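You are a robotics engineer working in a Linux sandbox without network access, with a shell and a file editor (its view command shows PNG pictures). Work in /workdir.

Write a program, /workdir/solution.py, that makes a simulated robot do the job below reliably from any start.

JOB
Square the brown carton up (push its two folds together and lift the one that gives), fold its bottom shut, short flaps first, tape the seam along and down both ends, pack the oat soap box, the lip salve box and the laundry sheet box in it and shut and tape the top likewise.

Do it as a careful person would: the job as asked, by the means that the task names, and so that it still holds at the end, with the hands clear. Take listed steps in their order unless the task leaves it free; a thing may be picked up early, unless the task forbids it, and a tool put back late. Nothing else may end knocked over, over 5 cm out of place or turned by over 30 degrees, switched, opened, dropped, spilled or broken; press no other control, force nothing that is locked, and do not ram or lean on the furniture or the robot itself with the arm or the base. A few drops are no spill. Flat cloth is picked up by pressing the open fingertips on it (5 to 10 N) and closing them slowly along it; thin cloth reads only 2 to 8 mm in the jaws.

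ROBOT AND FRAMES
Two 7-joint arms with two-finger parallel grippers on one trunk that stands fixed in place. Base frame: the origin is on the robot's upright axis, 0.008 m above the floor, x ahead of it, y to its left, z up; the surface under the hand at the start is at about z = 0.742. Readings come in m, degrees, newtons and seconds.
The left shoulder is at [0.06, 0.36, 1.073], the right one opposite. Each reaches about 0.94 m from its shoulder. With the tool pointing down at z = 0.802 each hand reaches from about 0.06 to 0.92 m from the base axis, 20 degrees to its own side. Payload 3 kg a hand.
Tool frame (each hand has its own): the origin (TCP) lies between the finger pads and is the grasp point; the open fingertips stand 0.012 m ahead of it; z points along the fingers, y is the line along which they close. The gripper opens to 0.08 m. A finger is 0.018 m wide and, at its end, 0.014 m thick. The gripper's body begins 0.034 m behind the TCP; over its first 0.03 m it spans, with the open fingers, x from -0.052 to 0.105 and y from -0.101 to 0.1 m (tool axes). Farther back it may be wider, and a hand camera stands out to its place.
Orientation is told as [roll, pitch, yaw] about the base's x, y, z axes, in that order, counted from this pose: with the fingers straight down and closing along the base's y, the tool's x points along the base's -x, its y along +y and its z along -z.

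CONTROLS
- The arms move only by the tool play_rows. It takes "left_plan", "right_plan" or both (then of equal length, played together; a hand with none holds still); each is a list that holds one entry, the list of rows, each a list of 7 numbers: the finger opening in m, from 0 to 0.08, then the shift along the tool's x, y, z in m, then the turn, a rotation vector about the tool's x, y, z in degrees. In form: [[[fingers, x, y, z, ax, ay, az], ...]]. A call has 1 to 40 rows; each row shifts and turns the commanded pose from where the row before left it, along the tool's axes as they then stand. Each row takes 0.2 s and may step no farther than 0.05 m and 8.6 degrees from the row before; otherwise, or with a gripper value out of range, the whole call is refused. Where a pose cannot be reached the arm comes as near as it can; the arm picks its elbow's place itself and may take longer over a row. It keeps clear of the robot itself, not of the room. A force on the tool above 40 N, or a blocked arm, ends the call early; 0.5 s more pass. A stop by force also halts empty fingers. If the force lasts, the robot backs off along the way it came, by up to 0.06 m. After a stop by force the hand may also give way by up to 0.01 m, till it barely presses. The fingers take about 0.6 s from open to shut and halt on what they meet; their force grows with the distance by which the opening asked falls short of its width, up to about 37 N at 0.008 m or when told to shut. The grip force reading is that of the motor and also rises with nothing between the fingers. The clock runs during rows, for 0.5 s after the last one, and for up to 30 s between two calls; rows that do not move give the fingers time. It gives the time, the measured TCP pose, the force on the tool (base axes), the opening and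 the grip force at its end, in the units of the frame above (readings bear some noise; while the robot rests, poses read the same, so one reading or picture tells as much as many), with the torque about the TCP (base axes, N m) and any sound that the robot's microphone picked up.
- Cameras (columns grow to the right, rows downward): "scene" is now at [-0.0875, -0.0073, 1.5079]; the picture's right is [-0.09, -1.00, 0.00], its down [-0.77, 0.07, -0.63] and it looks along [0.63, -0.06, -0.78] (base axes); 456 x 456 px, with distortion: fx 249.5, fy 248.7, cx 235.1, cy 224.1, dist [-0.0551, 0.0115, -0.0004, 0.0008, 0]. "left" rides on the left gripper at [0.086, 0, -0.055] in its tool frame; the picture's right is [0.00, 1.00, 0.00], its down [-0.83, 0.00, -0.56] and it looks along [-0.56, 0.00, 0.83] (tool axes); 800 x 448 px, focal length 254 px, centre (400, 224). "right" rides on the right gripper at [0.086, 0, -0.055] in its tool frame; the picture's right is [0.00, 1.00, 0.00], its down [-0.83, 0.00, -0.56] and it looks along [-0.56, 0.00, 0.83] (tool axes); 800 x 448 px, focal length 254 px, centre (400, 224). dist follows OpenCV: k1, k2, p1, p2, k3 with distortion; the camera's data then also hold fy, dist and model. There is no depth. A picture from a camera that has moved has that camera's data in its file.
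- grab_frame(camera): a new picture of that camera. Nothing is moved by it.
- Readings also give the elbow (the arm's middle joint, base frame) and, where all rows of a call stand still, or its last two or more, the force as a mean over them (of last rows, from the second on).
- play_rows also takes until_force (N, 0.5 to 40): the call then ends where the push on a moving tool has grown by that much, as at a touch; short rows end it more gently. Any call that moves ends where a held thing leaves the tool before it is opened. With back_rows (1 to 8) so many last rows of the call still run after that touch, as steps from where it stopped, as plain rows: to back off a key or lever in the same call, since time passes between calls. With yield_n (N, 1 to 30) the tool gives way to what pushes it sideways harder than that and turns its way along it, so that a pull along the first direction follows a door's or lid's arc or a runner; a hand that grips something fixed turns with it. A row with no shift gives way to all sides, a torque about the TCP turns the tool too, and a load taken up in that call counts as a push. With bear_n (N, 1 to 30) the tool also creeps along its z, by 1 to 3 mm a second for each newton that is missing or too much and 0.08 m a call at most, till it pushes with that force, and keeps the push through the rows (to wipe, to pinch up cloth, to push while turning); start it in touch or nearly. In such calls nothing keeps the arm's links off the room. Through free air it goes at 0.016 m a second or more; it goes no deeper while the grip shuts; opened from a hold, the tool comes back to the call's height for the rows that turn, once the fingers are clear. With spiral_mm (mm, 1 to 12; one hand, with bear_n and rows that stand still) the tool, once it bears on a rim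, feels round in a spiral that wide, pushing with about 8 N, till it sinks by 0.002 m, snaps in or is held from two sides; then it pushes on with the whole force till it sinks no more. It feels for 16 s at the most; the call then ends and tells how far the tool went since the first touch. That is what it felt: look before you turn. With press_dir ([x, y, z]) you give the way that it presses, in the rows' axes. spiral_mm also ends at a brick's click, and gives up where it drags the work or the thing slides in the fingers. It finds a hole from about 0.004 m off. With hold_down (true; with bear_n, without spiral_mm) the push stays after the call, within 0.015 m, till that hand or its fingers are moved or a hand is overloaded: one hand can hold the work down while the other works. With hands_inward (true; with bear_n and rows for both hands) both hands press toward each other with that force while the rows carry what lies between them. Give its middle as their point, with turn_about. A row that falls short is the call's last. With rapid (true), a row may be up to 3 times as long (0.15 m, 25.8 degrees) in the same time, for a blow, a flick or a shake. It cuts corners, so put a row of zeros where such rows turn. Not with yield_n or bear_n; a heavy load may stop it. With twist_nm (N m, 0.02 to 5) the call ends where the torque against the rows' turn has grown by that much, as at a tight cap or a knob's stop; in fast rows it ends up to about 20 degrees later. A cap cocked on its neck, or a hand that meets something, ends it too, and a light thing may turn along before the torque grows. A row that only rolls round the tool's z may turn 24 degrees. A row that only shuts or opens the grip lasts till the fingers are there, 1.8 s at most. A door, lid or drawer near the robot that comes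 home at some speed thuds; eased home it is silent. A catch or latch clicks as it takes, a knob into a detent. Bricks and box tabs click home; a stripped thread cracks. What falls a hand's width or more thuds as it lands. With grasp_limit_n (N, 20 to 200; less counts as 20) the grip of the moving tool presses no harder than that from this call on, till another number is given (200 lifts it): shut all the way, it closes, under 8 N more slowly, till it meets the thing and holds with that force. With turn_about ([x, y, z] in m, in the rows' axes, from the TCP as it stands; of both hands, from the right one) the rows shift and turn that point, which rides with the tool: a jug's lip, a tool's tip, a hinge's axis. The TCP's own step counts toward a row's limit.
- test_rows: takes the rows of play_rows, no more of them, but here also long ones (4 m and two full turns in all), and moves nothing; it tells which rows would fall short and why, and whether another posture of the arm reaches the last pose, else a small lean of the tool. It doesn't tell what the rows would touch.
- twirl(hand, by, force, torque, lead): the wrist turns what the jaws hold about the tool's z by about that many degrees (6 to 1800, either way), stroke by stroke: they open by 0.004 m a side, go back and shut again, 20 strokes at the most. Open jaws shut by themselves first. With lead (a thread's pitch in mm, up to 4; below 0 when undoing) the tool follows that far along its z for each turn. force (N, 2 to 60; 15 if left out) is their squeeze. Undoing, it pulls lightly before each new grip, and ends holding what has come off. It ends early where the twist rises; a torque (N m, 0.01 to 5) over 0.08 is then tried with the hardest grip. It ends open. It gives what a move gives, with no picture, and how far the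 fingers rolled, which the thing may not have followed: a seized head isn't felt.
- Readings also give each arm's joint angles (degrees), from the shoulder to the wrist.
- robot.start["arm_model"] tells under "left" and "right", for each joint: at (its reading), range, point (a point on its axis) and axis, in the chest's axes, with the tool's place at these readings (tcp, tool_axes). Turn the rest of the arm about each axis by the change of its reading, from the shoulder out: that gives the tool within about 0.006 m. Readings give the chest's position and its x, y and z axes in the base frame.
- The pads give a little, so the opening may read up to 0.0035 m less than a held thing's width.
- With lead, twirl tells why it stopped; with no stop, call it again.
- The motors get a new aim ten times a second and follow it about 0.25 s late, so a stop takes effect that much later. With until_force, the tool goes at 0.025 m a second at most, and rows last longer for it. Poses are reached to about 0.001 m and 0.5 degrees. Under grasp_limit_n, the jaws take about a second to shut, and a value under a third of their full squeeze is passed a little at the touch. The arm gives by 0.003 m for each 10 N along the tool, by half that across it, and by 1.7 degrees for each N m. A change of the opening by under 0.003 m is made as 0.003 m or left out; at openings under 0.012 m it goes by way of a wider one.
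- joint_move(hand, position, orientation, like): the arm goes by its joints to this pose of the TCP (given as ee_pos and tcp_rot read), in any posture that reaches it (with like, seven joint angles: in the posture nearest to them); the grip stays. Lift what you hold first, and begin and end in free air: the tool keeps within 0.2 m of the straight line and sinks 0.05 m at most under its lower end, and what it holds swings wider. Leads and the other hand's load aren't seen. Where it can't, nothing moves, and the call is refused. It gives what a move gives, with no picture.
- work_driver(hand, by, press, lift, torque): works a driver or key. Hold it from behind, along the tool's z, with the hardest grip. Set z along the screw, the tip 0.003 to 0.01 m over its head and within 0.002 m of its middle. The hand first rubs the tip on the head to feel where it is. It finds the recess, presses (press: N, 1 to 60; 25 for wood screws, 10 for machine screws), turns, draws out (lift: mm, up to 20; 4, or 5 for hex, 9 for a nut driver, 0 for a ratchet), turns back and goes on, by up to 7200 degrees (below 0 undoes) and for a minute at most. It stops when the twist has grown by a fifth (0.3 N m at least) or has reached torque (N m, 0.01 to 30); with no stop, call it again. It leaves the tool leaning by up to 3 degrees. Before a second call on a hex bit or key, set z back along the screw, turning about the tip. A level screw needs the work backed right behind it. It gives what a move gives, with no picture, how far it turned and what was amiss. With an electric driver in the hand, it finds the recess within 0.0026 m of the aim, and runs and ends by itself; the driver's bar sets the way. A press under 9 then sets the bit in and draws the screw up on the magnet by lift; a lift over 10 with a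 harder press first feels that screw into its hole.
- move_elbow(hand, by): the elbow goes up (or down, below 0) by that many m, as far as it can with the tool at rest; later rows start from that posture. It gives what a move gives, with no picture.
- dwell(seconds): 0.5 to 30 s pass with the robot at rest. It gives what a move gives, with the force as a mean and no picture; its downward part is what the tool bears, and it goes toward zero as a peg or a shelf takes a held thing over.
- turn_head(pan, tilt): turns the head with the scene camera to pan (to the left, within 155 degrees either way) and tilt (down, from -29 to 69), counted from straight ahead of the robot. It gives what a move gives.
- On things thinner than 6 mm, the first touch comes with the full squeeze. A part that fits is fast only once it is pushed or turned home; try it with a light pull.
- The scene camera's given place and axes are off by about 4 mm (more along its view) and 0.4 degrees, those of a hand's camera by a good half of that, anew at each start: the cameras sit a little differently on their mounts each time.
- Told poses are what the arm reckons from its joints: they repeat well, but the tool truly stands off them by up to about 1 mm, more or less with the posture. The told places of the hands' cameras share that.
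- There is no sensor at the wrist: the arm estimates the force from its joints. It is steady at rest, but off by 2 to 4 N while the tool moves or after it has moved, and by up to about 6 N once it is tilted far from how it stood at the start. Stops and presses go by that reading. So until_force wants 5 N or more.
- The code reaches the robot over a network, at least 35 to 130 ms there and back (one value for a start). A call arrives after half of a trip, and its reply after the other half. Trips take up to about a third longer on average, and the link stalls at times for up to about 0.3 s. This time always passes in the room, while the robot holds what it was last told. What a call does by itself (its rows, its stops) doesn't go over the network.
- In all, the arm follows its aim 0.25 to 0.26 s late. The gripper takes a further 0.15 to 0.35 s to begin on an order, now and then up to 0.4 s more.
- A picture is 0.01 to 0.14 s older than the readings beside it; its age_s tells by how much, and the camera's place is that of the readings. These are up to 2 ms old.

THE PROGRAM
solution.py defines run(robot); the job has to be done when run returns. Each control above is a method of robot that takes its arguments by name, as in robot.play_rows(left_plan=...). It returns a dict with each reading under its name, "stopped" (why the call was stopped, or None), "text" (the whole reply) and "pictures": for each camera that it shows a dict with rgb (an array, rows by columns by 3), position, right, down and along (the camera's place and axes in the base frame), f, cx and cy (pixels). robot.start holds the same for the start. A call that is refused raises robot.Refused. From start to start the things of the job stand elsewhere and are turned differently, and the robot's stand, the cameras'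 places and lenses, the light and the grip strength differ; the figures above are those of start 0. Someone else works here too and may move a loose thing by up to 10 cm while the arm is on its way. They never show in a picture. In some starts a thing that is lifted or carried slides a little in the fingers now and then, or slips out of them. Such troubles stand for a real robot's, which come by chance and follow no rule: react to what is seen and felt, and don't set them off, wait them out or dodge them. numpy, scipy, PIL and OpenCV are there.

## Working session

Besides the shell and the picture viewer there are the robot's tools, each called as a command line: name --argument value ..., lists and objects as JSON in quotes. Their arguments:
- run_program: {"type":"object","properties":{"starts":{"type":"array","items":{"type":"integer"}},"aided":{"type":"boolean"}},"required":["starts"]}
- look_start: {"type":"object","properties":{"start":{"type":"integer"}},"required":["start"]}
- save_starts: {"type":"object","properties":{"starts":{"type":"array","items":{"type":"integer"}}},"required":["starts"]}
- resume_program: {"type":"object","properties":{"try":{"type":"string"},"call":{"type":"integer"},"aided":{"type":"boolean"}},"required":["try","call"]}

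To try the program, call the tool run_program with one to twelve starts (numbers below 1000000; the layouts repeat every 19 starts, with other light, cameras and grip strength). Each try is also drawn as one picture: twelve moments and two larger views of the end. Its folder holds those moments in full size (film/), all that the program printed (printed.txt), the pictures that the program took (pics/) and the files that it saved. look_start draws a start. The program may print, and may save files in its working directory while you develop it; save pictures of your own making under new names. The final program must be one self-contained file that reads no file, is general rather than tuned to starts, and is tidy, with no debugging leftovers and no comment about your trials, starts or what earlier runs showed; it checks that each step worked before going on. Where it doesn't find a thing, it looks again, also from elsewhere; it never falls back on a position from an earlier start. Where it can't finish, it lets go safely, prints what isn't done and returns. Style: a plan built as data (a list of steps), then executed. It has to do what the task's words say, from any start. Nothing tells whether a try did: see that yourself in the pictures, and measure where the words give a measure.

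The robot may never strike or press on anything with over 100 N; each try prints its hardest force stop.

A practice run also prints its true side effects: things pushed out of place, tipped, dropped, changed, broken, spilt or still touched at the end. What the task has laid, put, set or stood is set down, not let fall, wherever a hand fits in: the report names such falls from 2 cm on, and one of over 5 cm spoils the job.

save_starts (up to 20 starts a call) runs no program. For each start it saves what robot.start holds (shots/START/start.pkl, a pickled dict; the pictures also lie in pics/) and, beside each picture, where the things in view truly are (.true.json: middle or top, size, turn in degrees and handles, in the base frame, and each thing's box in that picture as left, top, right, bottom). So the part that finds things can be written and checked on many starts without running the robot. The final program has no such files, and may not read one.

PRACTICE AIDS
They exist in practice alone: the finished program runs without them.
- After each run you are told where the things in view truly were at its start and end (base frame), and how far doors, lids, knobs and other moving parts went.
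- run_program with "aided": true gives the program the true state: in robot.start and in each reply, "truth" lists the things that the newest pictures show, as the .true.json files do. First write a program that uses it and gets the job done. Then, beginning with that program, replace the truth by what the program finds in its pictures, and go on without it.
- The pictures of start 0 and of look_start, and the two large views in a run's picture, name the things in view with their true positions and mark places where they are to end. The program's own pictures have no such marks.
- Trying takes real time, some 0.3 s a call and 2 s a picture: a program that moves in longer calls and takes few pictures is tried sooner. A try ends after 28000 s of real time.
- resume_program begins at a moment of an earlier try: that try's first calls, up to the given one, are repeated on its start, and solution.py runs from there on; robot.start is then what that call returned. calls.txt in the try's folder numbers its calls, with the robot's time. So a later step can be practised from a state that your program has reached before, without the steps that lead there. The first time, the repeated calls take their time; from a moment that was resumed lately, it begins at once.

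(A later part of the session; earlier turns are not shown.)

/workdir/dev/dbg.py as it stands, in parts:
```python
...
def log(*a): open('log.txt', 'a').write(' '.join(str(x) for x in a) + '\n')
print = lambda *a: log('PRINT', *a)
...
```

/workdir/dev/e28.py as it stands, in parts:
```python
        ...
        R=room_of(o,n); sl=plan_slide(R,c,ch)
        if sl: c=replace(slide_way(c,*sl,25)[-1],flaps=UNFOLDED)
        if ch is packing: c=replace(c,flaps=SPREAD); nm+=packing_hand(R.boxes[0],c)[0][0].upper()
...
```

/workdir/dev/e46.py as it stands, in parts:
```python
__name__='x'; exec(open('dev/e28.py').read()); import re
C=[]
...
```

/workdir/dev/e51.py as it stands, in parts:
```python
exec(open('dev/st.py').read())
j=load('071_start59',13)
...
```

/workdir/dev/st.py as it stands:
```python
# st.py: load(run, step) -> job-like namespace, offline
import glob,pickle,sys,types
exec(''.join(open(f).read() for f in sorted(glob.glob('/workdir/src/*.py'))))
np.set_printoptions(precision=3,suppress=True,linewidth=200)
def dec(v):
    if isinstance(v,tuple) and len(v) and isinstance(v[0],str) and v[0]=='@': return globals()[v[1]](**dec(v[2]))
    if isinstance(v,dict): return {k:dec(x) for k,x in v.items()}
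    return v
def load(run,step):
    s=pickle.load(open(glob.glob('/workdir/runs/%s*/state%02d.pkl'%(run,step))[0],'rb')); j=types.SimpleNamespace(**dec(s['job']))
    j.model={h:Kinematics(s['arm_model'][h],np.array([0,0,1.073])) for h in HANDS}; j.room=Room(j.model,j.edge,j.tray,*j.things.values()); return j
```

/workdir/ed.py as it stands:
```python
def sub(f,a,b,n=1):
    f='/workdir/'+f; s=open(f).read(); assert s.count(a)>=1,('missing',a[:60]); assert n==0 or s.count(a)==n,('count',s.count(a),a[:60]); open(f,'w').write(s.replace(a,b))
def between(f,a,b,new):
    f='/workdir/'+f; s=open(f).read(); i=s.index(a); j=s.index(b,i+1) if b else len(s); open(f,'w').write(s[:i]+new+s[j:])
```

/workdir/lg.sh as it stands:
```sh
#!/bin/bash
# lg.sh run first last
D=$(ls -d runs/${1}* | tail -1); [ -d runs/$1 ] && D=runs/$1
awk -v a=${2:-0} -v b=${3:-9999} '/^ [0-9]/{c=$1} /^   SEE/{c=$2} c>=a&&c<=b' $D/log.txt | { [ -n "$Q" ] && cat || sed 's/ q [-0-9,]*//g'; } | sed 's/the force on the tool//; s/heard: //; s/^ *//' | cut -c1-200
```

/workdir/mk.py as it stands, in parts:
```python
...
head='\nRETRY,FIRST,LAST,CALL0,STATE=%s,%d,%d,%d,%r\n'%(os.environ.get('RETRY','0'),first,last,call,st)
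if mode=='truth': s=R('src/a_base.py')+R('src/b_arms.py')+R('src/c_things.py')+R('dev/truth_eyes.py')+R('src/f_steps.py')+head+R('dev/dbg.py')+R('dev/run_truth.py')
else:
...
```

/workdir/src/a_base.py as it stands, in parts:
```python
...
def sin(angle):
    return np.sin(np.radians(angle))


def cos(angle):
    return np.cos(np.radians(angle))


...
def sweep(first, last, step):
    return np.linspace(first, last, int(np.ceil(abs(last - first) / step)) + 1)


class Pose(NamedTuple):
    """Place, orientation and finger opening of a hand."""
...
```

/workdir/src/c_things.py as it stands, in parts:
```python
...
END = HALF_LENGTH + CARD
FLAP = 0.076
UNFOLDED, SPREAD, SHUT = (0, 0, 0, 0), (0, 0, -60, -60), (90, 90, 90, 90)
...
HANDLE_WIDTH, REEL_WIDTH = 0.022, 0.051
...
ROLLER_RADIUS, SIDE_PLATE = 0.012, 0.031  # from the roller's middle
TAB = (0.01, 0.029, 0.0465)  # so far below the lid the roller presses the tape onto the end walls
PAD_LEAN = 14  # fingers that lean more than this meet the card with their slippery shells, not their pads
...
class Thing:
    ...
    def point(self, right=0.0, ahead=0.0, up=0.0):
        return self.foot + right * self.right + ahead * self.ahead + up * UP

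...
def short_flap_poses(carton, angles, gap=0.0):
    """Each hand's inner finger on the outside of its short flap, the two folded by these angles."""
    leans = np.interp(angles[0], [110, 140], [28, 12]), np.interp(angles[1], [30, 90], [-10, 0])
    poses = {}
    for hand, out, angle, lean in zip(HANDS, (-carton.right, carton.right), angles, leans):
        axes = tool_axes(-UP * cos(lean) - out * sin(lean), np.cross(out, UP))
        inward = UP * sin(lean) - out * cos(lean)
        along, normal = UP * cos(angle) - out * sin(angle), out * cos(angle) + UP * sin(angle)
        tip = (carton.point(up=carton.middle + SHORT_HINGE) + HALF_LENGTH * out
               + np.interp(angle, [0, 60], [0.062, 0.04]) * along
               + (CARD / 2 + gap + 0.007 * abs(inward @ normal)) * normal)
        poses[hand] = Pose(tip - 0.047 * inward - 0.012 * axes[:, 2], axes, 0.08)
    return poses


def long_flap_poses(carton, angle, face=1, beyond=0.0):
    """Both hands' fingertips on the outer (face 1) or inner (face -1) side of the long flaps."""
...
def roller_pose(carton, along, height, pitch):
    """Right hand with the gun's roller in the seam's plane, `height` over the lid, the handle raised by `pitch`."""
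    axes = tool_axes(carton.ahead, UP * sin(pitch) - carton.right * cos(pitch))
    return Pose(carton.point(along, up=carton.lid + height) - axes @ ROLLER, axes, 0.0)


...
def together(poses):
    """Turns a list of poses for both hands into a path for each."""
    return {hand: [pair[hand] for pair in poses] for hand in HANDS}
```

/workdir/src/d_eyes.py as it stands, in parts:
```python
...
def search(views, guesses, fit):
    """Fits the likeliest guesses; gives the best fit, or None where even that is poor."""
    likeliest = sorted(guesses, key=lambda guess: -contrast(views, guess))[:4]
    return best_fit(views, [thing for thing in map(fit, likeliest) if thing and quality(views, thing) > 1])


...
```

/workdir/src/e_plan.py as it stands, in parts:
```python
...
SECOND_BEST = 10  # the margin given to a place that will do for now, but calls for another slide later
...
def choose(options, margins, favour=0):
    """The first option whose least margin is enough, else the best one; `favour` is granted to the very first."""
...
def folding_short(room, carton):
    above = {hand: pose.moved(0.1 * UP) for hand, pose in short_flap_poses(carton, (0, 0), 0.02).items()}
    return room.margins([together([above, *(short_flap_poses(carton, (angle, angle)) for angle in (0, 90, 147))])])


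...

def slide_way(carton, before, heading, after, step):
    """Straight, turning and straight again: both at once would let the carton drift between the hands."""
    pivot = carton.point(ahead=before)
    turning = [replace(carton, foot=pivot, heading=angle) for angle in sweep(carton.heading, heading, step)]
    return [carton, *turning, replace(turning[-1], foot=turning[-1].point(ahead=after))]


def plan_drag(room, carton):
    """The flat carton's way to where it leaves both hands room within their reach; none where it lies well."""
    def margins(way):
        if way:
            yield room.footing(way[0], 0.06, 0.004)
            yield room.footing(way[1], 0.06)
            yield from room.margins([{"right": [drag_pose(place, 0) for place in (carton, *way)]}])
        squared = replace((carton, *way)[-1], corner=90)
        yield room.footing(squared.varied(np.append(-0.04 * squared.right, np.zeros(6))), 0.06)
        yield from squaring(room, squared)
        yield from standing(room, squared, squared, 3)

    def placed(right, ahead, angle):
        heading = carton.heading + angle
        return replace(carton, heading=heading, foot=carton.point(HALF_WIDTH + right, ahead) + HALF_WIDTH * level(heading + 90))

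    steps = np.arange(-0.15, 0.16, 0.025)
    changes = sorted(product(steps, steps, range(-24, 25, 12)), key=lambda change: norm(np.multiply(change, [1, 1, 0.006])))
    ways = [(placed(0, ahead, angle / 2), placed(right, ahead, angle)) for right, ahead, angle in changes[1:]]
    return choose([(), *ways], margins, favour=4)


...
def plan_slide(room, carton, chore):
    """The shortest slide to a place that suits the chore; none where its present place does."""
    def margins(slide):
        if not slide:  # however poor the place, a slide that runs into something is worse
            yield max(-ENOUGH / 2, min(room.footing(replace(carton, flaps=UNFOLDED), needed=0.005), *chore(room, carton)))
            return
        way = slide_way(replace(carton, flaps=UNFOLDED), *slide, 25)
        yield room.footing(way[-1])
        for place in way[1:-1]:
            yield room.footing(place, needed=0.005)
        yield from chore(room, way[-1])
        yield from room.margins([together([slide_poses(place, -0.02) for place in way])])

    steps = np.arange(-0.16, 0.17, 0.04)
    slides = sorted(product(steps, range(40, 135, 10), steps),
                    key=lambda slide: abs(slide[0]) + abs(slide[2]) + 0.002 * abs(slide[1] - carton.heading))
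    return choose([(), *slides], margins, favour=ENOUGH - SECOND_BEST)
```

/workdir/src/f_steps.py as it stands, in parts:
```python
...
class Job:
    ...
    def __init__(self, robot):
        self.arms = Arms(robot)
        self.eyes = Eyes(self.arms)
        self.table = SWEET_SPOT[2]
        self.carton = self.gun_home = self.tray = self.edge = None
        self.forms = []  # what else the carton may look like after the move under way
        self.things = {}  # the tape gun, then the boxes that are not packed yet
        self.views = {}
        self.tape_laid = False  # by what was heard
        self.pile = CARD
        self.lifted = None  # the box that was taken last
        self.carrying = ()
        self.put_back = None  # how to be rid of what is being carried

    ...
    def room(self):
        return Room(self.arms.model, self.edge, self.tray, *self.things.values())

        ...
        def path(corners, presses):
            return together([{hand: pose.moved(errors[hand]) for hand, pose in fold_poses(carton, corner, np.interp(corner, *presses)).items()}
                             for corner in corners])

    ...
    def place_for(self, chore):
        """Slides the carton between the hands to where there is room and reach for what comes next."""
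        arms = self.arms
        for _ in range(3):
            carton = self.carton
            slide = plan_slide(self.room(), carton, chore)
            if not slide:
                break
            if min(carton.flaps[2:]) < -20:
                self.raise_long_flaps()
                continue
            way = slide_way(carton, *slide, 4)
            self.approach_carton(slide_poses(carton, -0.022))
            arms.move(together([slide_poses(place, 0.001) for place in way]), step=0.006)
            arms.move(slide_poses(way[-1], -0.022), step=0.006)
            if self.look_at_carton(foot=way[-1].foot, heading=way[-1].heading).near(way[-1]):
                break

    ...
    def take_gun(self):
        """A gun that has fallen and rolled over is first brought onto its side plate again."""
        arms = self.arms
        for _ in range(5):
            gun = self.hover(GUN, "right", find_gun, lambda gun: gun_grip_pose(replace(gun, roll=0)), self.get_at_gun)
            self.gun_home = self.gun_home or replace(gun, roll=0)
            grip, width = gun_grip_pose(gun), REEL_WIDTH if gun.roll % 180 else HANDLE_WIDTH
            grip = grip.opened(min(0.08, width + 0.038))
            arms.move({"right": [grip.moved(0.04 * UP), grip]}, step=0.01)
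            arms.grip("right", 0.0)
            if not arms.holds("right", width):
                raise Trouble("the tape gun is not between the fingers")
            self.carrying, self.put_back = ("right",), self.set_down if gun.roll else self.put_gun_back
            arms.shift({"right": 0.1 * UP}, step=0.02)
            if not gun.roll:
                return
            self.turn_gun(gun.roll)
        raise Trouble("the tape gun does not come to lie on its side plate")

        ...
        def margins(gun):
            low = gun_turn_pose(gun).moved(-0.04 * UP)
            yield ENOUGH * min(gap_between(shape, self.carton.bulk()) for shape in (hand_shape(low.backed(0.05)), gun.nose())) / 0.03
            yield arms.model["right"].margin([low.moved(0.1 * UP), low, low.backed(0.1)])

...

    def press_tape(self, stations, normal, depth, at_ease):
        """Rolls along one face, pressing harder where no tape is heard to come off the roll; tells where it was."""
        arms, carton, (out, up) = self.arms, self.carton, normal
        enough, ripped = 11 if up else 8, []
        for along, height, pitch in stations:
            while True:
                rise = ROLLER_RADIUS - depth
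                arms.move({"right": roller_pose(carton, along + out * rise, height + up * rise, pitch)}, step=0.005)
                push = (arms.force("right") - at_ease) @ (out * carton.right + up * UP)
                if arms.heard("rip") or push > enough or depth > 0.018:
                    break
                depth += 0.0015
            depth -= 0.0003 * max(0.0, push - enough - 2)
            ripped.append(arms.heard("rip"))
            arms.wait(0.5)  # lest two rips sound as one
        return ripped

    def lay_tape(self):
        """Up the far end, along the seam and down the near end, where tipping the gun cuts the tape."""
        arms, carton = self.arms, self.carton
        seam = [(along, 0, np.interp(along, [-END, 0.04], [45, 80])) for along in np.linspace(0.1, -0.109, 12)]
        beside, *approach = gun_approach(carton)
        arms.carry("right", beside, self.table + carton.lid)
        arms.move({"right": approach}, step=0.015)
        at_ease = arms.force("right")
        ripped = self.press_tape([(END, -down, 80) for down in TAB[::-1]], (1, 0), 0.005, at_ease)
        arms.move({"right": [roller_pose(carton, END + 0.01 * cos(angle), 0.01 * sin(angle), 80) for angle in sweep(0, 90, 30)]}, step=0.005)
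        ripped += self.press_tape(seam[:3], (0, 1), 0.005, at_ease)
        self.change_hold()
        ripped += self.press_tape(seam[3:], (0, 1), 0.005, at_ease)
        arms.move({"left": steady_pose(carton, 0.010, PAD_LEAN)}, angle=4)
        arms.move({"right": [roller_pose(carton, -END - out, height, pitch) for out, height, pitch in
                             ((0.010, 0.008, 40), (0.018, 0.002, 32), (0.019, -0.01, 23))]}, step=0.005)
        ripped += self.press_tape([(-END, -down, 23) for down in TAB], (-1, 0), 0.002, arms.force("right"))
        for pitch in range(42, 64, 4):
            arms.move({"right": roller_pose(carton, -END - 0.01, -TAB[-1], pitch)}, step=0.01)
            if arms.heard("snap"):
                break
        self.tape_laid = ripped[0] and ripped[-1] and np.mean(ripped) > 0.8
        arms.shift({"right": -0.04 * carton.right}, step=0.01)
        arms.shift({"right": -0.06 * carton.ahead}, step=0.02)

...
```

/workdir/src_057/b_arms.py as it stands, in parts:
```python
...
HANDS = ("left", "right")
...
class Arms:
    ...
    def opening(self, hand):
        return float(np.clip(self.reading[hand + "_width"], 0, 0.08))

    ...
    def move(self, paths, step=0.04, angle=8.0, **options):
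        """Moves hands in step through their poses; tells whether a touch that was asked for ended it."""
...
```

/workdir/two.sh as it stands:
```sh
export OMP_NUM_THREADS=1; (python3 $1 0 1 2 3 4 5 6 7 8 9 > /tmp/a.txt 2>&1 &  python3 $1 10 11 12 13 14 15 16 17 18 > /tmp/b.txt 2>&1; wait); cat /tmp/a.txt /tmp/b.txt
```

```bash
cd /workdir && ./lg.sh 071_start64 118 208 | grep -v dwell | cut -c1-150
```

```text
118 t264 | r 440,-500,1111 F 2,-0,-0 w79.8
119 t267 | l 542,-150,1080 F 0,-0,-2 w80.1
120 t268 | l 542,-149,1025 F 1,-0,0 w69.9 | r 440,-500,1111 F 1,-1,-2 w79.8
SEE 122 carton r0 true (614,-124,751) 110.2 inv c87.8 f89,89,52,52 err -0,0,-0/-0.4 c-0 f-2,-1,1,1 q0.78,0.80
123 t273 | l 544,-151,944 F 0,1,12 w68.4
SEE 125 carton r0.05 true (614,-124,751) 110.2 inv c87.8 f90,90,90,90 err 2,0,-0/-0.2 c-1 f0,0,-0,-0 q0.73,0.96
126 t275 | l 544,-150,944 F 0,1,13 w68.4 | r 676,-612,1082 F 1,0,-1 w79.8
127 t277 | l 544,-150,944 F -0,1,13 w68.4 | r 677,-611,896 F 0,-0,-1 w79.8
SEE 128 gun r0.16 true (677,-610,751) 3.0 roll 0 err -0,0,-0/0.1 q0.81,0.97
129 t282 | l 544,-150,944 F 0,1,13 w68.4 | r 676,-610,780 F 1,1,-1 w60.0
130 t283 | l 544,-150,944 F 0,1,13 w68.4 | r 677,-610,780 F 1,1,-1 w21.9
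131 t285 | l 544,-150,944 F -0,1,13 w68.4 | r 677,-609,880 F 1,-0,-6 w21.9
132 t288 | l 544,-150,944 F -0,1,13 w68.4 | r 744,-236,1114 F -0,3,-6 w21.9
133 t295 | l 544,-150,944 F 1,1,12 w68.4 | r 743,-77,1066 F 1,3,-6 w21.9
134 t296 | l 544,-150,944 F 1,1,12 w68.4 | r 731,-81,1067 F 2,3,-5 w21.9
135 t297 | l 544,-150,944 F 0,1,13 w68.4 | r 730,-82,1067 F 4,4,-6 w21.9
136 t298 | l 544,-150,944 F 0,1,12 w68.4 | r 729,-82,1067 F 4,4,-6 w22.2
137 t299 | l 544,-150,944 F 0,1,13 w68.4 | r 728,-83,1067 F 4,4,-6 w22.2 rip
138 t300 | l 544,-150,944 F 0,1,13 w68.4
139 t301 | l 544,-150,944 F 0,1,13 w68.4 | r 728,-84,1084 F 3,4,-6 w22.2
140 t302 | l 544,-150,944 F -0,1,13 w68.4 | r 726,-84,1084 F 4,4,-6 w22.2 rip
141 t303 | l 544,-150,944 F -0,1,13 w68.4
142 t305 | l 544,-150,944 F -0,1,12 w68.4 | r 726,-84,1103 F 3,4,-6 w22.2
143 t306 | l 544,-150,944 F -0,1,12 w68.4 | r 725,-85,1104 F 4,4,-6 w22.2 rip
144 t307 | l 544,-150,944 F -0,1,12 w68.4
pressed 1,1,1
145 t309 | l 544,-150,944 F 1,1,13 w68.7 | r 724,-84,1123 F 1,3,-3 w21.9
146 t310 | l 544,-150,944 F 0,1,13 w68.7 | r 712,-88,1124 F 5,4,4 w22.5 rip
147 t312 | l 544,-150,944 F 0,1,13 w68.7
148 t313 | l 544,-150,944 F 1,1,13 w68.7 | r 694,-95,1125 F 4,4,5 w23.7
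149 t314 | l 544,-150,944 F 1,0,13 w68.7
150 t316 | l 544,-150,944 F 1,1,13 w68.7 | r 676,-101,1125 F 2,3,7 w24.0
151 t317 | l 544,-150,944 F 1,0,13 w68.7 | r 676,-101,1125 F 2,3,7 w24.0
NOTE pressed 1,0,0
152 t319 | l 546,-149,987 F -1,1,-2 w69.9 | r 676,-101,1125 F 2,3,8 w24.0
153 t320 | l 491,2,986 F 2,-1,-1 w69.9 | r 676,-101,1125 F 1,3,8 w24.0
154 t325 | l 561,30,986 F -1,-1,0 w80.1 | r 676,-101,1125 F 1,4,8 w24.0
155 t328 | l 594,-64,961 F -1,2,1 w80.1 | r 676,-101,1125 F 0,3,8 w24.0
156 t330 | l 595,-64,944 F -1,2,9 w80.1 | r 676,-102,1125 F 1,3,8 w24.0 rip
157 t331 | l 595,-64,944 F -1,2,9 w80.1 | r 658,-108,1125 F 4,4,9 w23.7 rip
158 t332 | l 595,-64,944 F -1,2,9 w80.1 | r 658,-108,1125 F 4,4,9 w23.7
159 t335 | l 595,-64,944 F -0,2,8 w80.1 | r 629,-119,1124 F 1,3,4 w23.7 rip
160 t336 | l 595,-64,944 F -1,2,9 w80.1
161 t338 | l 595,-64,944 F -0,1,8 w80.1 | r 598,-130,1121 F 2,3,3 w23.4 rip
162 t339 | l 595,-64,944 F -1,2,9 w80.1
163 t341 | l 595,-65,944 F -2,2,10 w80.1 | r 568,-141,1118 F 2,3,2 w23.4 rip
164 t342 | l 595,-64,944 F -1,2,9 w80.1
165 t344 | l 595,-64,944 F -2,2,10 w80.1 | r 537,-152,1114 F 3,2,1 w23.1 rip
166 t345 | l 595,-64,944 F -1,2,9 w80.1
167 t347 | l 595,-65,944 F -1,2,9 w80.1 | r 507,-163,1110 F 2,3,1 w22.8 rip
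168 t348 | l 595,-65,944 F -1,2,9 w80.1
169 t350 | l 595,-64,944 F -2,2,9 w80.1 | r 477,-174,1105 F 1,2,2 w22.5 rip, rip
170 t352 | l 595,-64,944 F -1,2,9 w80.1
171 t354 | l 595,-64,944 F -2,2,9 w80.1 | r 447,-185,1098 F 3,2,1 w22.5 rip
172 t355 | l 595,-64,944 F -1,2,9 w80.1
173 t357 | l 595,-64,944 F -2,2,9 w80.1 | r 419,-196,1091 F 3,3,-0 w22.5 rip
174 t358 | l 595,-64,944 F -1,2,9 w80.1
pressed 1,1,1,1,1,1,1,1,1
175 t360 | l 596,-67,944 F 0,-0,14 w80.1
176 t365 | l 596,-67,944 F -1,0,14 w80.1 | r 348,-221,1021 F 1,2,-4 w22.2
177 t366 | l 596,-67,944 F -0,0,13 w80.1 | r 355,-218,1021 F -4,0,-5 w22.5 rip
178 t367 | l 596,-67,944 F -0,0,13 w80.1
179 t368 | l 596,-67,944 F -0,0,14 w80.1 | r 356,-218,1002 F -2,1,-3 w22.8 rip
180 t370 | l 596,-67,944 F -0,0,13 w80.1
181 t371 | l 596,-67,944 F -1,1,14 w80.1 | r 356,-218,984 F -3,2,-4 w22.8
182 t372 | l 596,-67,944 F -0,0,13 w80.1 | r 356,-217,984 F -4,2,-4 w22.8
183 t373 | l 596,-67,944 F 0,0,13 w80.1 | r 358,-217,984 F -5,2,-4 w23.1
184 t374 | l 596,-67,944 F 0,0,13 w80.1 | r 360,-216,985 F -4,2,-5 w23.4
185 t374 | l 596,-67,944 F 0,0,13 w80.1 | r 361,-216,985 F -5,2,-5 w23.7
186 t375 | l 597,-67,944 F -0,0,14 w80.1 | r 363,-216,984 F -4,2,-6 w24.0
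187 t376 | l 597,-67,944 F 0,1,13 w80.1 | r 364,-215,985 F -4,1,-6 w24.0
188 t377 | l 597,-67,944 F 0,0,13 w80.1 | r 365,-215,985 F -4,1,-6 w24.3
189 t378 | l 597,-67,944 F 0,0,13 w80.1 | r 367,-214,984 F -4,1,-5 w24.6
190 t379 | l 597,-67,944 F 0,1,13 w80.1 | r 368,-213,984 F -4,1,-5 w24.9
191 t380 | l 597,-67,944 F 0,0,13 w80.1 | r 370,-213,985 F -4,1,-5 w25.2
192 t380 | l 597,-67,944 F 1,-0,13 w80.1 | r 371,-212,985 F -4,1,-5 w25.5
193 t382 | l 597,-67,944 F 1,0,13 w80.1
NOTE pressed 1,1,0
194 t384 | l 597,-67,944 F -0,1,13 w80.1 | r 396,-203,1029 F -0,2,-7 w25.5
195 t385 | l 597,-67,944 F -0,0,13 w80.1 | r 405,-200,1036 F -0,2,-6 w25.5
196 t386 | l 597,-67,944 F 0,0,13 w80.1 | r 415,-197,1043 F -1,2,-5 w25.2
197 t387 | l 597,-67,944 F -2,1,14 w80.1 | r 425,-192,1049 F -0,3,-4 w24.9
198 t388 | l 597,-67,944 F -1,1,14 w80.1 | r 436,-189,1053 F -2,2,-6 w24.3
199 t389 | l 597,-67,944 F -0,0,13 w80.1 | r 447,-185,1059 F -5,1,-3 w24.3
200 t390 | l 597,-67,944 F -0,1,14 w80.1 | r 410,-198,1058 F 1,2,-6 w23.1
201 t392 | l 597,-67,944 F -1,1,13 w80.1 | r 432,-255,1058 F 1,4,-5 w23.1
202 t393 | l 597,-67,944 F -1,1,13 w80.1 | r 432,-255,1161 F 1,2,-5 w23.1 snap
203 t395 | l 596,-66,986 F 1,0,-1 w80.1
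204 t396 | l 554,46,985 F -2,-0,-1 w80.1
205 t398 | l 555,46,1082 F -1,0,-1 w80.1
206 t400 | l 440,270,1111 F -0,-1,-2 w80.1
207 t406 | r 676,-610,830 F 1,0,-3 w21.9
208 t409 | r 677,-610,783 F -1,2,3 w21.9
```

```bash
cd /workdir && cat > dev/tp.py <<'E'
import sys,glob,re
# per taping: opening (in 0.3 mm over the first) at each press, '*' for rip
for a in sys.argv[1:]:
  for d in sorted(glob.glob('/workdir/runs/%s*'%a)):
    try: L=open(d+'/log.txt').read().split('\n')
    except: continue
    ends=[i for i,l in enumerate(L) if 'pressed ' in l]
    k=0
    while k+3<len(ends)+0:
        e=ends[k:k+4]; k+=4
        i=e[0]-1; n=0
        while n<3 or '| r' in L[i]:
            n+='| r' not in L[i]; i-=1
            m=re.search(r'\| r \S+,(\d+) F',L[i]); m2=re.search(r'\| r \S+,(\d+) F',L[i-1])
            if n==3 and m and m2 and abs(int(m[1])-int(m2[1]))>20: break
        s='';w0=None
        for l in L[i:e[3]+1]:
            m=re.search(r'\| r .* w([\d.]+)',l)
            if 'pressed ' in l: s+='| '
            elif m:
                w0=w0 or float(m[1]); v=round((float(m[1])-w0)/.3); s+=('%d'%v if 0<=v<10 else '(%d)'%v)+('*' if 'rip' in l else '')
            else: s+=' '
        print(d[14:],w0,s)
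E
python3 dev/tp.py 071 063 057 | cut -c1-230
```

```text
071_start57 80.0 0 (-67)(-193)(-193)(-193)(-193)(-193)* (-193)* (-193)*(-193)| (-193)(-193)* (-193)* (-193)* | (-193)(-193)   (-193)* (-193)*(-193)(-193)*(-193)(-193)*(-193)(-193)* (-194)* (-194)* (-194)* (-194)* |  (-193)(-193)(-
071_start57 22.1 00* 0* 0* | 00*00*00*0| 000000* 0*00*00*00*0(-1)*(-1)(-1)*(-1)(-1)* (-1)* |  00* 00* 00*0| 
071_start59 80.0 0 (-67)(-193)(-193)(-193)(-193)(-193)* (-193)*(-193)(-193)* | (-193)(-193)* (-193)*(-193)(-193)*(-193)| (-193)(-193)(-193)(-193)(-193)(-193)*(-193)(-193)*(-193)(-193)* (-193)* (-193)* (-194)* (-194)* (-194)* (-194
071_start60 80.0 0 (-67)(-193)(-193)(-193)(-193)(-193)(-193)(-193)(-193)*(-193)(-193)* (-193)* | (-193)(-193)* (-193)* (-193)* |      (-193)* (-193)* (-193)* (-193)* (-193)* (-193)* (-193)* (-193)* (-193)* |  (-193)(-193)*(-193)(-
071_start60 80.0    00 (-67)(-193)(-193)(-193)(-193)(-193)(-193)(-193)*(-193)(-193)(-193)*(-193)(-193)*(-193)| (-193)(-193)(-193)* (-193)* (-193)* |      (-193)* (-193)* (-193)* (-193)* (-193)* (-193)* (-193)* (-193)* (-193)* |  (
071_start61 80.2    00 (-67)(-194)(-194)(-194)(-194)(-194)*(-194)(-194)(-194)*(-194)(-194)*(-194)| (-194)(-194)* (-194)*(-194)(-194)* |  (-194)   (-194)*(-194)(-194)*(-194)(-194)*(-194)(-194)* (-194)* (-194)* (-194)* (-194)* (-194
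071_start61 80.2    00 (-67)(-194)(-194)(-194)(-194)(-194)(-194)(-194)*(-194)(-194)*(-194)(-194)*(-194)| (-194)(-194)* (-194)*(-194)(-194)* |      (-194)* (-194)*(-194)(-194)* (-194)* (-194)* (-194)* (-194)* (-194)* (-194)* |  (-1
071_start62 79.9 0 (-67)(-194)(-194)(-194)(-194)(-194)(-194)(-194)*(-194)(-194)* (-194)* | (-194)(-194)* (-194)* (-194)* | (-194)(-194)(-194)(-194)(-194)(-194)*(-194)(-194)* (-194)* (-194)*(-194)(-194)* (-194)* (-194)* (-194)* (-1
071_start62 21.8 00* 00* 0* | 00* 0* 0* |      0* 0* 0* 0* 0* 0* 0* 0* 0* |  00* 0* 00* | 
071_start63 80.0   00 (-67)(-193)(-193)(-193)(-193)(-193)* (-193)(-193)*(-193)(-193)*(-193)| (-193)(-193)* (-193)* (-193)* |  (-193)(-193) (-193)(-193)*(-193)(-193)*(-193)(-193)*(-193)(-193)*(-193)(-193)* (-193)* (-193)* (-193)* (
071_start63 80.0   00 (-66)(-193)(-193)(-193)(-193)(-193)* (-193)*(-193)(-193)*(-193)| (-193)(-193)*(-193)(-193)*(-193)(-193)*(-193)| (-193)(-193)(-193)(-193)(-193)(-193)*(-193)(-193)*(-193)(-193)*(-193)(-193)*(-193)(-193)*(-193)(
071_start64 21.9 00011* 11* 11* | 02* 6 77| 77777*6*66* 5* 5* 4* 3* 2* 2* 2* |  12* 3* 334567789(10)(11)(12) | 
071_start64 80.1 0 000 (-67)(-194)(-194)(-194)(-194)(-194)(-194)(-193)(-193)* (-193)(-193)*(-193)(-193)*(-193)| (-194)(-194)* (-194)* (-194)*(-194)| (-194)(-194)(-194)(-194)(-194)(-194)*(-194)(-194)*(-194)(-194)* (-194)* (-194)* (
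071_start64 21.9 00111* 11* 2* | 04* (10)(10)(11)(11)(11)(12)(12)(13)* (20)* |      0000000000 0 4* 99(15)*(15)(18) (18)* (16)* (14)* |  9*9* (16)(16)(16)(16)(16)(16)* (24)(23)(23)(24)(24)(24)(24) | 
071_start64 21.9 000111* 11* 11* | 04* (10)(10)(11)(11)(12)(12)*(12)(19)(19)(19)(19)(19)(19)|      0000000000 0 0 0 0 0 0 0 0 |  0000000000000 0 0 | 
071_start65 22.0 000* 0* 0* | 00* 0* 0* |      0* 0* 0* 0* 0* 0* 0* 0* 0* |  000* 00* 0* | 
071_start65 80.0    00 (-67)(-193)(-193)(-193)(-193)(-193)*(-193)(-193)*(-193)(-193)*(-193)| (-193)(-193)* (-193)*(-193)(-193)* |      (-193)* (-193)* (-193)* (-193)* (-193)* (-193)* (-193)* (-193)* (-193)* |  (-193)(-193)(-193)(-
063_start52 79.9    00 (-67)(-193)(-193)(-193)(-193)(-193)*(-193)(-193)(-193)*(-193)(-193)*(-193)| (-193)(-193)* (-193)* (-193)* |   (-193) (-193)* (-193)* (-193)* (-193)* (-193)* (-194)* (-194)* (-194)* (-194)* |  (-193)(-193)(-1
063_start52 79.9    00 (-67)(-193)(-193)(-193)(-193)(-193)*(-193)(-193)(-193)*(-193)(-193)*(-193)| (-193)(-193)* (-193)* (-193)* |       (-193)    (-193)(-193)(-67)(-16)(-16)(-16)(-16)0  0  0        00 (-67)(-193)(-193)(-193)(-193
063_start52 79.9    00 (-67)(-193)(-193)(-193)(-193)(-193)(-193)*(-193)(-193)*(-193)(-193)*(-193)| (-193)(-193)* (-193)* (-193)* |     (-193)* (-193)* (-193)* (-193)* (-193)* (-194)* (-194)* (-194)* (-194)* |  (-193)(-193)(-193)* 
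063_start53 22.1 00* 00* 0* | 00*00*00*0| 00000*00*00*00*00*0(-1)*(-1)(-1)*(-1)(-1)*(-1)(-1)*(-1)| (-1)000* 0* 00* | 
063_start53 22.1 00* 00* 0* | 00*00*00*0| 000   0    00(126)(176)(176)(176)(176)(193) (193)    (193)       (193)(193) (126)00000* 0* 0* | 00*00*00*0| 
063_start54 80.1    00 (-68)(-194)(-194)(-194)(-194)(-194)*(-194)(-194)*(-194)(-194)*(-194)| (-194)(-194)* (-194)* (-194)* |   (-194) (-194)* (-194)* (-194)* (-194)* (-194)* (-194)* (-194)* (-194)* (-194)* |  (-194)(-194)(-194)* (
063_start54 79.4    00 (-66)(-191)(-191)(-191)(-191)(-191)*(-191)(-191)*(-191)(-191)*(-191)| (-191)(-191)* (-191)* (-191)* |     (-191)* (-191)* (-191)* (-191)* (-191)* (-191)* (-191)* (-191)* (-191)(-191)(-191)(-191)| (-191)(-191
063_start56 80.0    00 (-67)(-193)(-193)(-193)(-193)(-193)*(-193)(-193)*(-193)(-193)*(-193)| (-193)(-193)* (-193)* (-193)* |     (-193)* (-193)* (-193)* (-193)* (-193)* (-194)* (-194)* (-194)* (-194)* |  (-193)(-193)(-193)(-193)*(
063_start56 80.0   00 (-67)(-193)(-193)(-193)(-193)(-193)* (-193)*(-193)(-193)*(-193)| (-193)(-193)* (-193)*(-193)(-193)*(-193)| (-193)(-193)  (-193)*(-193)(-193)* (-193)*(-193)(-193)*(-193)(-193)* (-194)* (-194)* (-194)* (-194)(-
063_start57 22.1 000* 0* 0* | 00* 0*00*0| 00000*00* 0* 0* 0*0(-1)* (-1)* (-1)* (-1)* |  00* 0*00* | 
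063_start58 79.9 0 (-66)(-193)(-193)(-193)(-193)(-192)* (-192)*(-192)(-192)* | (-193)*(-193)(-193)(-193)*(-193)(-193)* | (-193)(-193)(-193)(-193)(-193)*(-193)(-193)*(-193)(-193)*(-193)(-193)*(-193)(-193)* (-193)* (-193)* (-193)* (
063_start58 79.9   00 (-66)(-193)(-193)(-193)(-193)(-192)* (-192)*(-192)(-192)*(-192)| (-193)*(-193)(-193)(-193)*(-193)(-193)*(-193)| (-193)(-193)(-193)(-193)(-193)*(-193)(-193)*(-193)(-193)*(-193)(-193)*(-193)(-193)* (-193)* (-19
057_start50 80.0    00 (-66)(-193)(-193)(-193)(-193)(-192)(-192)(-192)(-191)(-191)(-190)(-190)(-189)(-189)(-188)(-188)(-188)| (-193)(-193)(-193)(-193)(-193)(-193)(-193)(-193)| (-193)(-193) (-193)(-193)(-193)(-193)(-193)(-187)(-188
057_start50 80.0    00 (-66)(-193)(-193)(-193)(-193)(-193)(-193)*(-193)(-193)*(-192)*| (-193)(-193)*(-193)*(-193)*|  (-193)  (-193)*(-193)*(-193)*(-193)*(-193)*(-193)*(-193)*(-193)*(-193)*|  (-193)(-193)*(-193)(-193)*(-193)(-193)(
057_start50 80.0    00 (-66)(-193)(-193)(-193)(-193)(-193)(-193)(-193)(-193)(-192)(-192)(-192)(-191)(-191)(-190)(-190)(-190)| (-193)(-193)(-193)(-193)(-193)(-193)(-193)(-193)(-193)| (-193)(-193)(-193)(-193)(-193)(-193)(-193)(-193)
057_start50 80.0    00 (-66)(-193)(-193)(-193)(-193)(-193)(-193)(-193)*(-193)(-192)*(-192)*| (-193)(-193)*(-193)*(-193)*|  (-193)(-193) (-193)*(-193)*(-193)*(-193)*(-193)*(-193)*(-193)*(-193)*(-193)*|  (-193)(-193)*(-193)(-193)*(-
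057_start50 80.0    00 (-66)(-193)(-193)(-193)(-193)(-193)(-192)(-192)(-191)(-191)(-190)(-190)(-189)(-189)(-189)(-188)(-188)| (-193)(-193)(-193)(-193)(-193)(-193)(-193)| (-193)(-193)(-193)(-193)(-193)(-193)(-193)(-189)(-190)(-190)
057_start50 80.0    00 (-66)(-193)(-193)(-193)(-193)(-192)(-192)(-192)(-191)(-191)(-190)(-190)(-189)(-189)(-189)(-188)(-188)| (-193)(-193)(-193)(-193)(-193)(-193)(-193)| (-193)(-193)(-193)(-193)(-193)(-193)(-193)(-189)(-189)(-189)
057_start50 80.0    00 (-66)(-193)(-193)(-193)(-193)(-193)(-192)(-192)(-192)(-191)(-191)(-190)(-190)(-189)(-189)(-189)(-189)| (-193)(-193)(-193)(-193)(-193)(-193)(-193)(-193)(-193)| (-193)(-193)(-193)(-193)(-190)(-190)(-190)(-190)
057_start50 80.0    00 (-66)(-193)(-193)(-193)(-193)(-193)(-192)(-192)(-192)(-191)(-190)(-190)(-190)(-189)(-189)(-188)(-188)| (-193)(-193)(-193)(-193)(-193)(-193)(-193)(-193)| (-193)(-193)(-193)(-193)(-193)(-193)(-193)(-193)(-193)
057_start51 80.0    00 (-67)(-193)(-193)(-193)(-193)(-193)(-193)*(-193)*(-193)*| (-193)(-193)*(-193)*(-193)*|     (-193)*(-193)*(-193)*(-193)*(-193)*(-194)*(-194)*(-194)*(-194)*|  (-193)(-193)*(-193)(-193)*(-193)*| 
057_start51 80.0    00 (-67)(-193)(-193)(-193)(-193)(-193)*(-193)(-193)*(-193)*| (-193)(-193)*(-193)(-193)(-193)*| (-193)(-193)(-193)(-193)(-193)*(-193)*(-193)*(-193)*(-193)*(-194)*(-194)*(-194)*(-194)*|  (-193)(-193)*(-193)(-193)
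057_start52 79.9    00 (-67)(-193)(-193)(-193)(-193)(-193)*(-193)(-193)(-193)(-193)(-193)(-193)*| (-193)(-193)*(-193)(-193)(-193)*| (-193)(-193)(-193) (-193)*(-193)*(-193)*(-193)*(-193)*(-194)*(-194)*(-194)*(-194)*|  (-193)(-193)(
057_start53 80.1    00 (-67)(-193)(-193)(-193)(-193)(-193)(-193)(-193)*(-193)*(-193)*| (-193)(-193)*(-193)*(-193)*| (-193)(-193)(-193)(-193)(-193)*(-193)*(-193)*(-193)*(-193)*(-194)*(-194)*(-194)*(-194)*| (-194)(-193)(-193)*(-193)
057_start53 80.1    00 (-67)(-193)(-193)(-193)(-193)(-193)(-193)*(-193)*(-193)*| (-193)(-193)*(-193)*(-193)*| (-193)(-193)(-193)(-193)(-193)*(-193)*(-193)*(-193)*(-193)*(-194)*(-194)*(-194)*(-194)*| (-194)(-193)(-193)*(-193)(-193)
057_start54 80.1    00 (-68)(-194)(-194)(-194)(-194)(-194)*(-194)*(-194)*| (-194)(-194)*(-194)*(-194)*|     (-194)*(-194)*(-194)*(-194)*(-194)*(-194)*(-194)*(-194)*(-194)*|  (-194)(-194)(-194)*(-194)*(-194)(-194)*| 
057_start54 79.4    00 (-66)(-191)(-191)(-191)(-191)(-191)*(-191)*(-191)*| (-191)(-191)*(-191)*(-191)*| (-191)(-191)(-191)(-191)(-191)*(-191)*(-191)*(-191)*(-191)*(-191)*(-191)*(-191)*(-191)*|  (-191)(-191)(-191)(-191)*(-191)(-191
057_start56 80.0    00 (-67)(-193)(-193)(-193)(-193)(-193)*(-193)*(-193)*| (-193)(-193)*(-193)*(-193)*|     (-193)*(-193)*(-193)*(-193)*(-193)*(-194)*(-194)*(-194)*(-194)*|  (-193)(-193)(-193)(-193)*(-193)(-193)*(-193)*| 
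```

```bash
cd /workdir && export OMP_NUM_THREADS=1 && cp -r src src_071 && cat > /tmp/e.py <<'E'
import sys; sys.path.insert(0,'/workdir')
from ed import *
f='src/f_steps.py'
sub(f,'''    def press_tape(self, stations, normal, depth, at_ease):
        """Rolls along one face, pressing harder where no tape is heard to come off the roll; tells where it was."""
        arms, carton, (out, up) = self.arms, self.carton, normal
        enough, ripped = 11 if up else 8, []
        for along, height, pitch in stations:
            while True:
                rise = ROLLER_RADIUS - depth
                arms.move({"right": roller_pose(carton, along + out * rise, height + up * rise, pitch)}, step=0.005)
''','''    def press_tape(self, stations, normal, depth, at_ease):
        """Rolls along one face, pressing harder where no tape is heard to come off the roll; tells where it was."""
        arms, carton, (out, up) = self.arms, self.carton, normal
        enough, ripped = 11 if up else 8, []
        for along, height, pitch in stations:
            while True:
                rise = ROLLER_RADIUS - depth
                creep = np.clip(PRYING * (arms.opening("right") - self.snug), 0, 0.02) * (out < 1)
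                pose = roller_pose(carton, along + out * rise - up * creep, height + up * rise - out * creep, pitch)
                arms.move({"right": pose}, step=0.005)
''')
sub(f,'''        arms.move({"right": [roller_pose(carton, END + 0.01 * cos(angle), 0.01 * sin(angle), 80) for angle in sweep(0, 90, 30)]}, step=0.005)
''','''        arms.move({"right": [roller_pose(carton, END + out, height, 80) for out, height in
                             ((0.012, 0), (0.011, 0.011), (0, 0.016), (-0.012, 0.016))]}, step=0.005)
''')
sub(f,'''            self.carrying, self.put_back = ("right",), self.set_down if gun.roll else self.put_gun_back
''','''            self.carrying, self.put_back = ("right",), self.set_down if gun.roll else self.put_gun_back
            self.snug = arms.opening("right")
''')
sub(f,'''        self.tape_laid = False  # by what was heard
''','''        self.tape_laid = False  # by what was heard
        self.snug = HANDLE_WIDTH  # the opening of the fingers while the gun sits straight in them
''')
f='src/c_things.py'
sub(f,'''TAB = (0.01''','''PRYING = 9  # the roller is this many times as far out of its place as the gun pries the fingers apart
TAB = (0.01''')
sub(f,'''    for hand, out, angle, lean in zip(HANDS, (-carton.right, carton.right), angles, leans):
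''','''    for hand, out, angle, lean, long_flap in zip(HANDS, (-carton.right, carton.right), angles, leans, carton.flaps[:1:-1]):
''')
sub(f,'''        poses[hand] = Pose(tip - 0.047 * inward - 0.012 * axes[:, 2], axes, 0.08)
''','''        aside = FLAP * sin(np.interp(long_flap, [-30, -12, 0], [0, 12, 0]))  # lest the camera land on that flap's edge
        poses[hand] = Pose(tip - 0.047 * inward + axes @ [aside, 0, -0.012], axes, 0.08)
''')
f='src/e_plan.py'
sub(f,'''    return room.margins([together([above, *(short_flap_poses(carton, (angle, angle)) for angle in (0, 90, 147))])])
''','''    yield from room.margins([together([above, *(short_flap_poses(carton, (angle, angle)) for angle in (0, 90, 147))])])
    if max(carton.flaps[2:]) > -20:  # these may have to be eased outward first
        yield from room.margins([{hand: [long_flap_poses(carton, angle, -1)[hand] for angle in (16, -35)]} for hand in HANDS])
''')
between(f,'def slide_way(','def plan_drag(','''def slide_way(carton, legs, step):
    """Each leg turns to a heading and then goes straight: both at once would let the carton drift between the hands."""
    way = [carton]
    for heading, distance in legs:
        way += [replace(way[-1], heading=angle) for angle in sweep(way[-1].heading, heading, step)[1:]]
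        way.append(replace(way[-1], foot=way[-1].point(ahead=distance)))
    return way


''')
sub(f,"slide_way(replace(carton, flaps=UNFOLDED), *slide, 25)","slide_way(replace(carton, flaps=UNFOLDED), slide, 25)")
between(f,"    steps = np.arange(-0.16, 0.17, 0.04)","    return choose([(), *slides]",'''    def length(slide):
        headings, distances = np.transpose(slide)
        return np.abs(distances).sum() + 0.002 * np.abs(np.diff(headings, prepend=carton.heading)).sum()

    steps, headings = np.arange(-0.16, 0.17, 0.04), range(40, 135, 10)
    slides = [((carton.heading, before), (heading, after)) for before, heading, after in product(steps, headings, steps)]
    detours = [((way, distance), (heading, 0)) for way, distance, heading in product(headings, steps, headings)]
''')
sub(f,"    return choose([(), *slides]","    return choose([(), *sorted(slides, key=length), *sorted(detours, key=length)]")
sub('src/f_steps.py',"slide_way(carton, *slide, 4)","slide_way(carton, slide, 4)")
sub('dev/e28.py',"slide_way(c,*sl,25)","slide_way(c,sl,25)")
E
cat ed.py; python3 /tmp/e.py; sed -n '/^def slide_way/,/^def plan_drag/p;/^def plan_slide/,$p' src/e_plan.py; grep -n "slide_way\|plan_slide" dev/dbg.py dev/mock.py dev/run_dev.py
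```

```text
def sub(f,a,b,n=1):
    f='/workdir/'+f; s=open(f).read(); assert s.count(a)>=1,('missing',a[:60]); assert n==0 or s.count(a)==n,('count',s.count(a),a[:60]); open(f,'w').write(s.replace(a,b))
def between(f,a,b,new):
    f='/workdir/'+f; s=open(f).read(); i=s.index(a); j=s.index(b,i+1) if b else len(s); open(f,'w').write(s[:i]+new+s[j:])
def slide_way(carton, legs, step):
    """Each leg turns to a heading and then goes straight: both at once would let the carton drift between the hands."""
    way = [carton]
    for heading, distance in legs:
        way += [replace(way[-1], heading=angle) for angle in sweep(way[-1].heading, heading, step)[1:]]
        way.append(replace(way[-1], foot=way[-1].point(ahead=distance)))
    return way


def plan_drag(room, carton):
def plan_slide(room, carton, chore):
    """The shortest slide to a place that suits the chore; none where its present place does."""
    def margins(slide):
        if not slide:  # however poor the place, a slide that runs into something is worse
            yield max(-ENOUGH / 2, min(room.footing(replace(carton, flaps=UNFOLDED), needed=0.005), *chore(room, carton)))
            return
        way = slide_way(replace(carton, flaps=UNFOLDED), slide, 25)
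        yield room.footing(way[-1])
        for place in way[1:-1]:
            yield room.footing(place, needed=0.005)
        yield from chore(room, way[-1])
        yield from room.margins([together([slide_poses(place, -0.02) for place in way])])

    def length(slide):
        headings, distances = np.transpose(slide)
        return np.abs(distances).sum() + 0.002 * np.abs(np.diff(headings, prepend=carton.heading)).sum()

    steps, headings = np.arange(-0.16, 0.17, 0.04), range(40, 135, 10)
    slides = [((carton.heading, before), (heading, after)) for before, heading, after in product(steps, headings, steps)]
    detours = [((way, distance), (heading, 0)) for way, distance, heading in product(headings, steps, headings)]
    return choose([(), *sorted(slides, key=length), *sorted(detours, key=length)], margins, favour=ENOUGH - SECOND_BEST)
```

```bash
cd /workdir && export OMP_NUM_THREADS=1 && cat > dev/e52.py <<'E'
exec(open('dev/st.py').read())
import time
for r in sys.argv[1:]:
    j=load(r,13); t=time.time(); sl=plan_slide(j.room,j.carton,folding_short); t=time.time()-t
    c=slide_way(replace(j.carton,flaps=UNFOLDED),sl,25)[-1] if sl else j.carton
    print(r,j.carton.foot[:2],round(j.carton.heading),np.round(sl,2).tolist(),c.foot[:2],np.round(list(folding_short(j.room,c))),'%.0fs'%t)
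E
python3 dev/e52.py 071_start59 071_start57 071_start64 071_start65; bash two.sh dev/e28.py | cut -c1-330
```

```text
071_start59 [ 0.595 -0.3  ] 79 [[100.0, 0.12], [60.0, 0.0]] [ 0.574 -0.182] [ 23.  32.  41.  29. 273. 356.  32.  20.] 11s
071_start57 [ 0.663 -0.242] 101 [[101.15, 0.04], [70.0, 0.0]] [ 0.655 -0.203] [ 52.  41.  24.  15. 299. 344.  17.  40.] 2s
071_start64 [ 0.611 -0.117] 99 [[99.43, 0.0], [80.0, 0.0]] [ 0.611 -0.117] [215.  37.  27.  15. 288. 452.  40.  38.] 0s
071_start65 [ 0.651 -0.132] 79 [] [ 0.651 -0.132] [138.  43.  17.  12.] 0s
 0 drag [ 0. -2.] 0 |spot 61,-13,70 |tape 61,-9,110  38s [z39 c12 m20]|roll 67,-24,110 |p1R - m12#0|p2R - m13#0|p3R - |s 65,-20,70 |tape 65,-20,100  [z39 c12 m20]
 1 drag [-1. -5.] 0 |spot 62,-13,70 |tape 66,2,90  14s [z39 c12 m34]|roll 66,-6,80 |p1L - m12#0|p2L - m10#0|p3L - m11#0|s 65,-10,60 |tape 65,-10,100  [z39 c12 m26]
 2 drag [-3.  5.] 0 |spot 57,-19,70 |tape 57,-15,110 m10#10 14s [z39 c12 m27]|roll 59,-30,80 |p1R - |p2R - m13#0|p3R - |s 56,-29,60  4s|tape 57,-25,100 m10#11 16s [z39 c12 m33]
 3 drag [-2. -1.] 0 |spot 65,-13,60 |tape 68,-5,70  [z39 c12 m39]|roll 66,-9,110 |p1L 64,-6,130  16s|s 64,-6,70 |l - m12#0|tape - m13#0 [z39 c12 m40]
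 4 drag - |spot 62,-13,70 |tape 65,3,80  11s [z39 c12 m44]|roll 62,-13,80 |p1L - m11#0|p2L - m10#0|p3L - m10#0|s 62,-13,60 |tape 64,-21,100  6s [z39 c12 m24]
 5 drag [-3. -2.] 12 |spot 59,-13,70 |tape 62,-10,110  29s [z39 c12 m18]|roll - m13#0|p1L - m13#0|p2L - m12#0|p3L - m13#0|s 60,-13,60 |tape 54,-3,120 m14#11 32s [z34 c12 m27]
 6 drag [-3.  4.] -12 |spot 62,-13,70 |tape 65,-20,100  60s [z39 c12 m20]|roll 65,-20,90 |p1L 61,-9,120  9s|p2L - m14#0|s 61,-9,80 |tape 61,-9,110  [z39 c12 m23]
 7 drag [-6.  1.] -12 |spot 62,-13,70 |tape 65,-20,100  15s [z39 c12 m19]|roll 66,-24,110 |p1R - |p2R - m13#0|p3L 63,-9,70 m12#13 20s|l - m12#0|tape 63,-21,100  [z39 c12 m25]
 8 drag [-5. -1.] 0 |spot 63,-13,70 |tape 67,-2,80  8s [z39 c12 m42]|roll 65,-14,80 |p1L - m10#0|p2L - m10#0|p3L - m10#0|s - m11#0|tape 65,-14,100  [z39 c12 m24]
 9 drag [-6.  6.] -24 |spot 60,-13,70 |tape 60,-25,100 m10#10 8s [z39 c12 m27]|roll - m11#0|p1R 60,-25,90 |p2R - m14#0|p3L 62,-13,70 m11#14 24s|l - m11#0|tape 62,-24,100  [z39 c12 m25]
10 drag - |spot 66,-13,60 |tape 68,-5,70  [z39 c12 m39]|roll 66,-13,70 |p1L - m11#0|p2L - m10#0|p3L - m11#0|tape 66,-13,100  [z39 c12 m24]
11 drag [-7. -6.] 0 |spot 68,-13,70 m10#9 11s|s 67,-16,70 m10#4 20s|tape 66,-20,100 m13#7 25s [z39 c12 m16]|roll 67,-24,100 |p1R - |p2L 69,-12,80 m10#13 5s|p3L - m10#0|s 67,-16,70 m14#6 23s|tape 69,-8,90  [z39 c12 m31]
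12 drag [-0.  0.] 12 |spot 61,-13,70 |tape 64,3,80  10s [z39 c12 m45]|p1L - m10#0|p2L - m10#0|p3L 63,-5,120  7s|s 63,-5,70 |l - m12#0|tape - m12#0 [z39 c12 m44]
13 drag [-6. -1.] 12 |spot 64,-16,60 |tape 61,-24,100 m11#10 6s [z39 c12 m25]|roll - m12#0|p1R - m7#0|p2R - m10#0|p3R - |s 61,-24,70 |tape 63,-20,100  8s [z39 c12 m26]
14 drag [-6. -4.] 0 |spot 62,-13,70 |tape 65,3,80  11s [z39 c12 m38]|roll 62,-9,70 |p1L 60,-5,120  8s|p2L - m13#0|s 60,-5,80 |l 59,-9,80 |tape 59,-9,110  [z38 c12 m27]
15 drag - |spot 66,-19,70 m11#10 11s|s - m11#0|tape 66,-15,100 m13#10 36s [z39 c12 m16]|roll 68,-27,100 |p1R - |p2R - m13#0|p3L 66,-15,60 m11#14 6s|l - m13#0|tape 66,-15,100  [z39 c12 m16]
16 drag [-6. -4.] 0 m2#6 4s|spot 60,-25,70 m4#1|s - m14#0|tape 60,-25,100 m10#9 14s [z39 c12 m26]|roll 60,-29,110 |p1R 61,-37,110 m7#7 13s|p2R 60,-33,110 |p3R - |s 59,-29,70 |tape 59,-29,100  [z39 c12 m28]
17 drag [-2. -1.] -24 |spot 59,-13,70 |tape 59,-13,110 m12#9 18s [z39 c12 m23]|p1L - m10#0|p2R 62,-29,100  4s|p3R - |s 61,-21,70 |tape 61,-25,100  [z39 c12 m26]
18 drag [-7.  2.] -24 |spot 60,-13,70 |tape 61,-9,110  25s [z39 c12 m20]|roll 63,-21,80 |p1R - m14#0|p2R - m11#0|p3R - m13#0|s 62,-20,60 |l - m13#0|tape 59,-13,110  6s [z39 c12 m26]
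```

```bash
cd /workdir && export OMP_NUM_THREADS=1 && cat > /tmp/e.py <<'E'
import sys; sys.path.insert(0,'/workdir')
from ed import *
f='src/e_plan.py'
sub(f,'''        way = slide_way(replace(carton, flaps=UNFOLDED), slide, 25)
''','''        if slide in detours:
            yield SECOND_BEST
        way = slide_way(replace(carton, flaps=UNFOLDED), slide, 25)
''')
E
python3 /tmp/e.py; python3 dev/e52.py 071_start59; RETRY=1 python3 mk.py dev 0 99 >/dev/null; time python3 dev/mock.py 2 13 2>&1 | tail -8 | cut -c1-200; RETRY=1 python3 mk.py dev 8 8 071_start64
```

```text
071_start59 [ 0.595 -0.3  ] 79 [[100.0, 0.08], [50.0, 0.0]] [ 0.581 -0.221] [ 40.  35.  43.  34. 219. 346.  18.  16.] 12s
2 t209 TypeError: float() argument must be a string or a real number, not 'tuple'  
13 t206 TypeError: float() argument must be a string or a real number, not 'tuple'  
resume 071_start64 105
real	0m27.687s
user	0m27.375s
sys	0m0.052s
```

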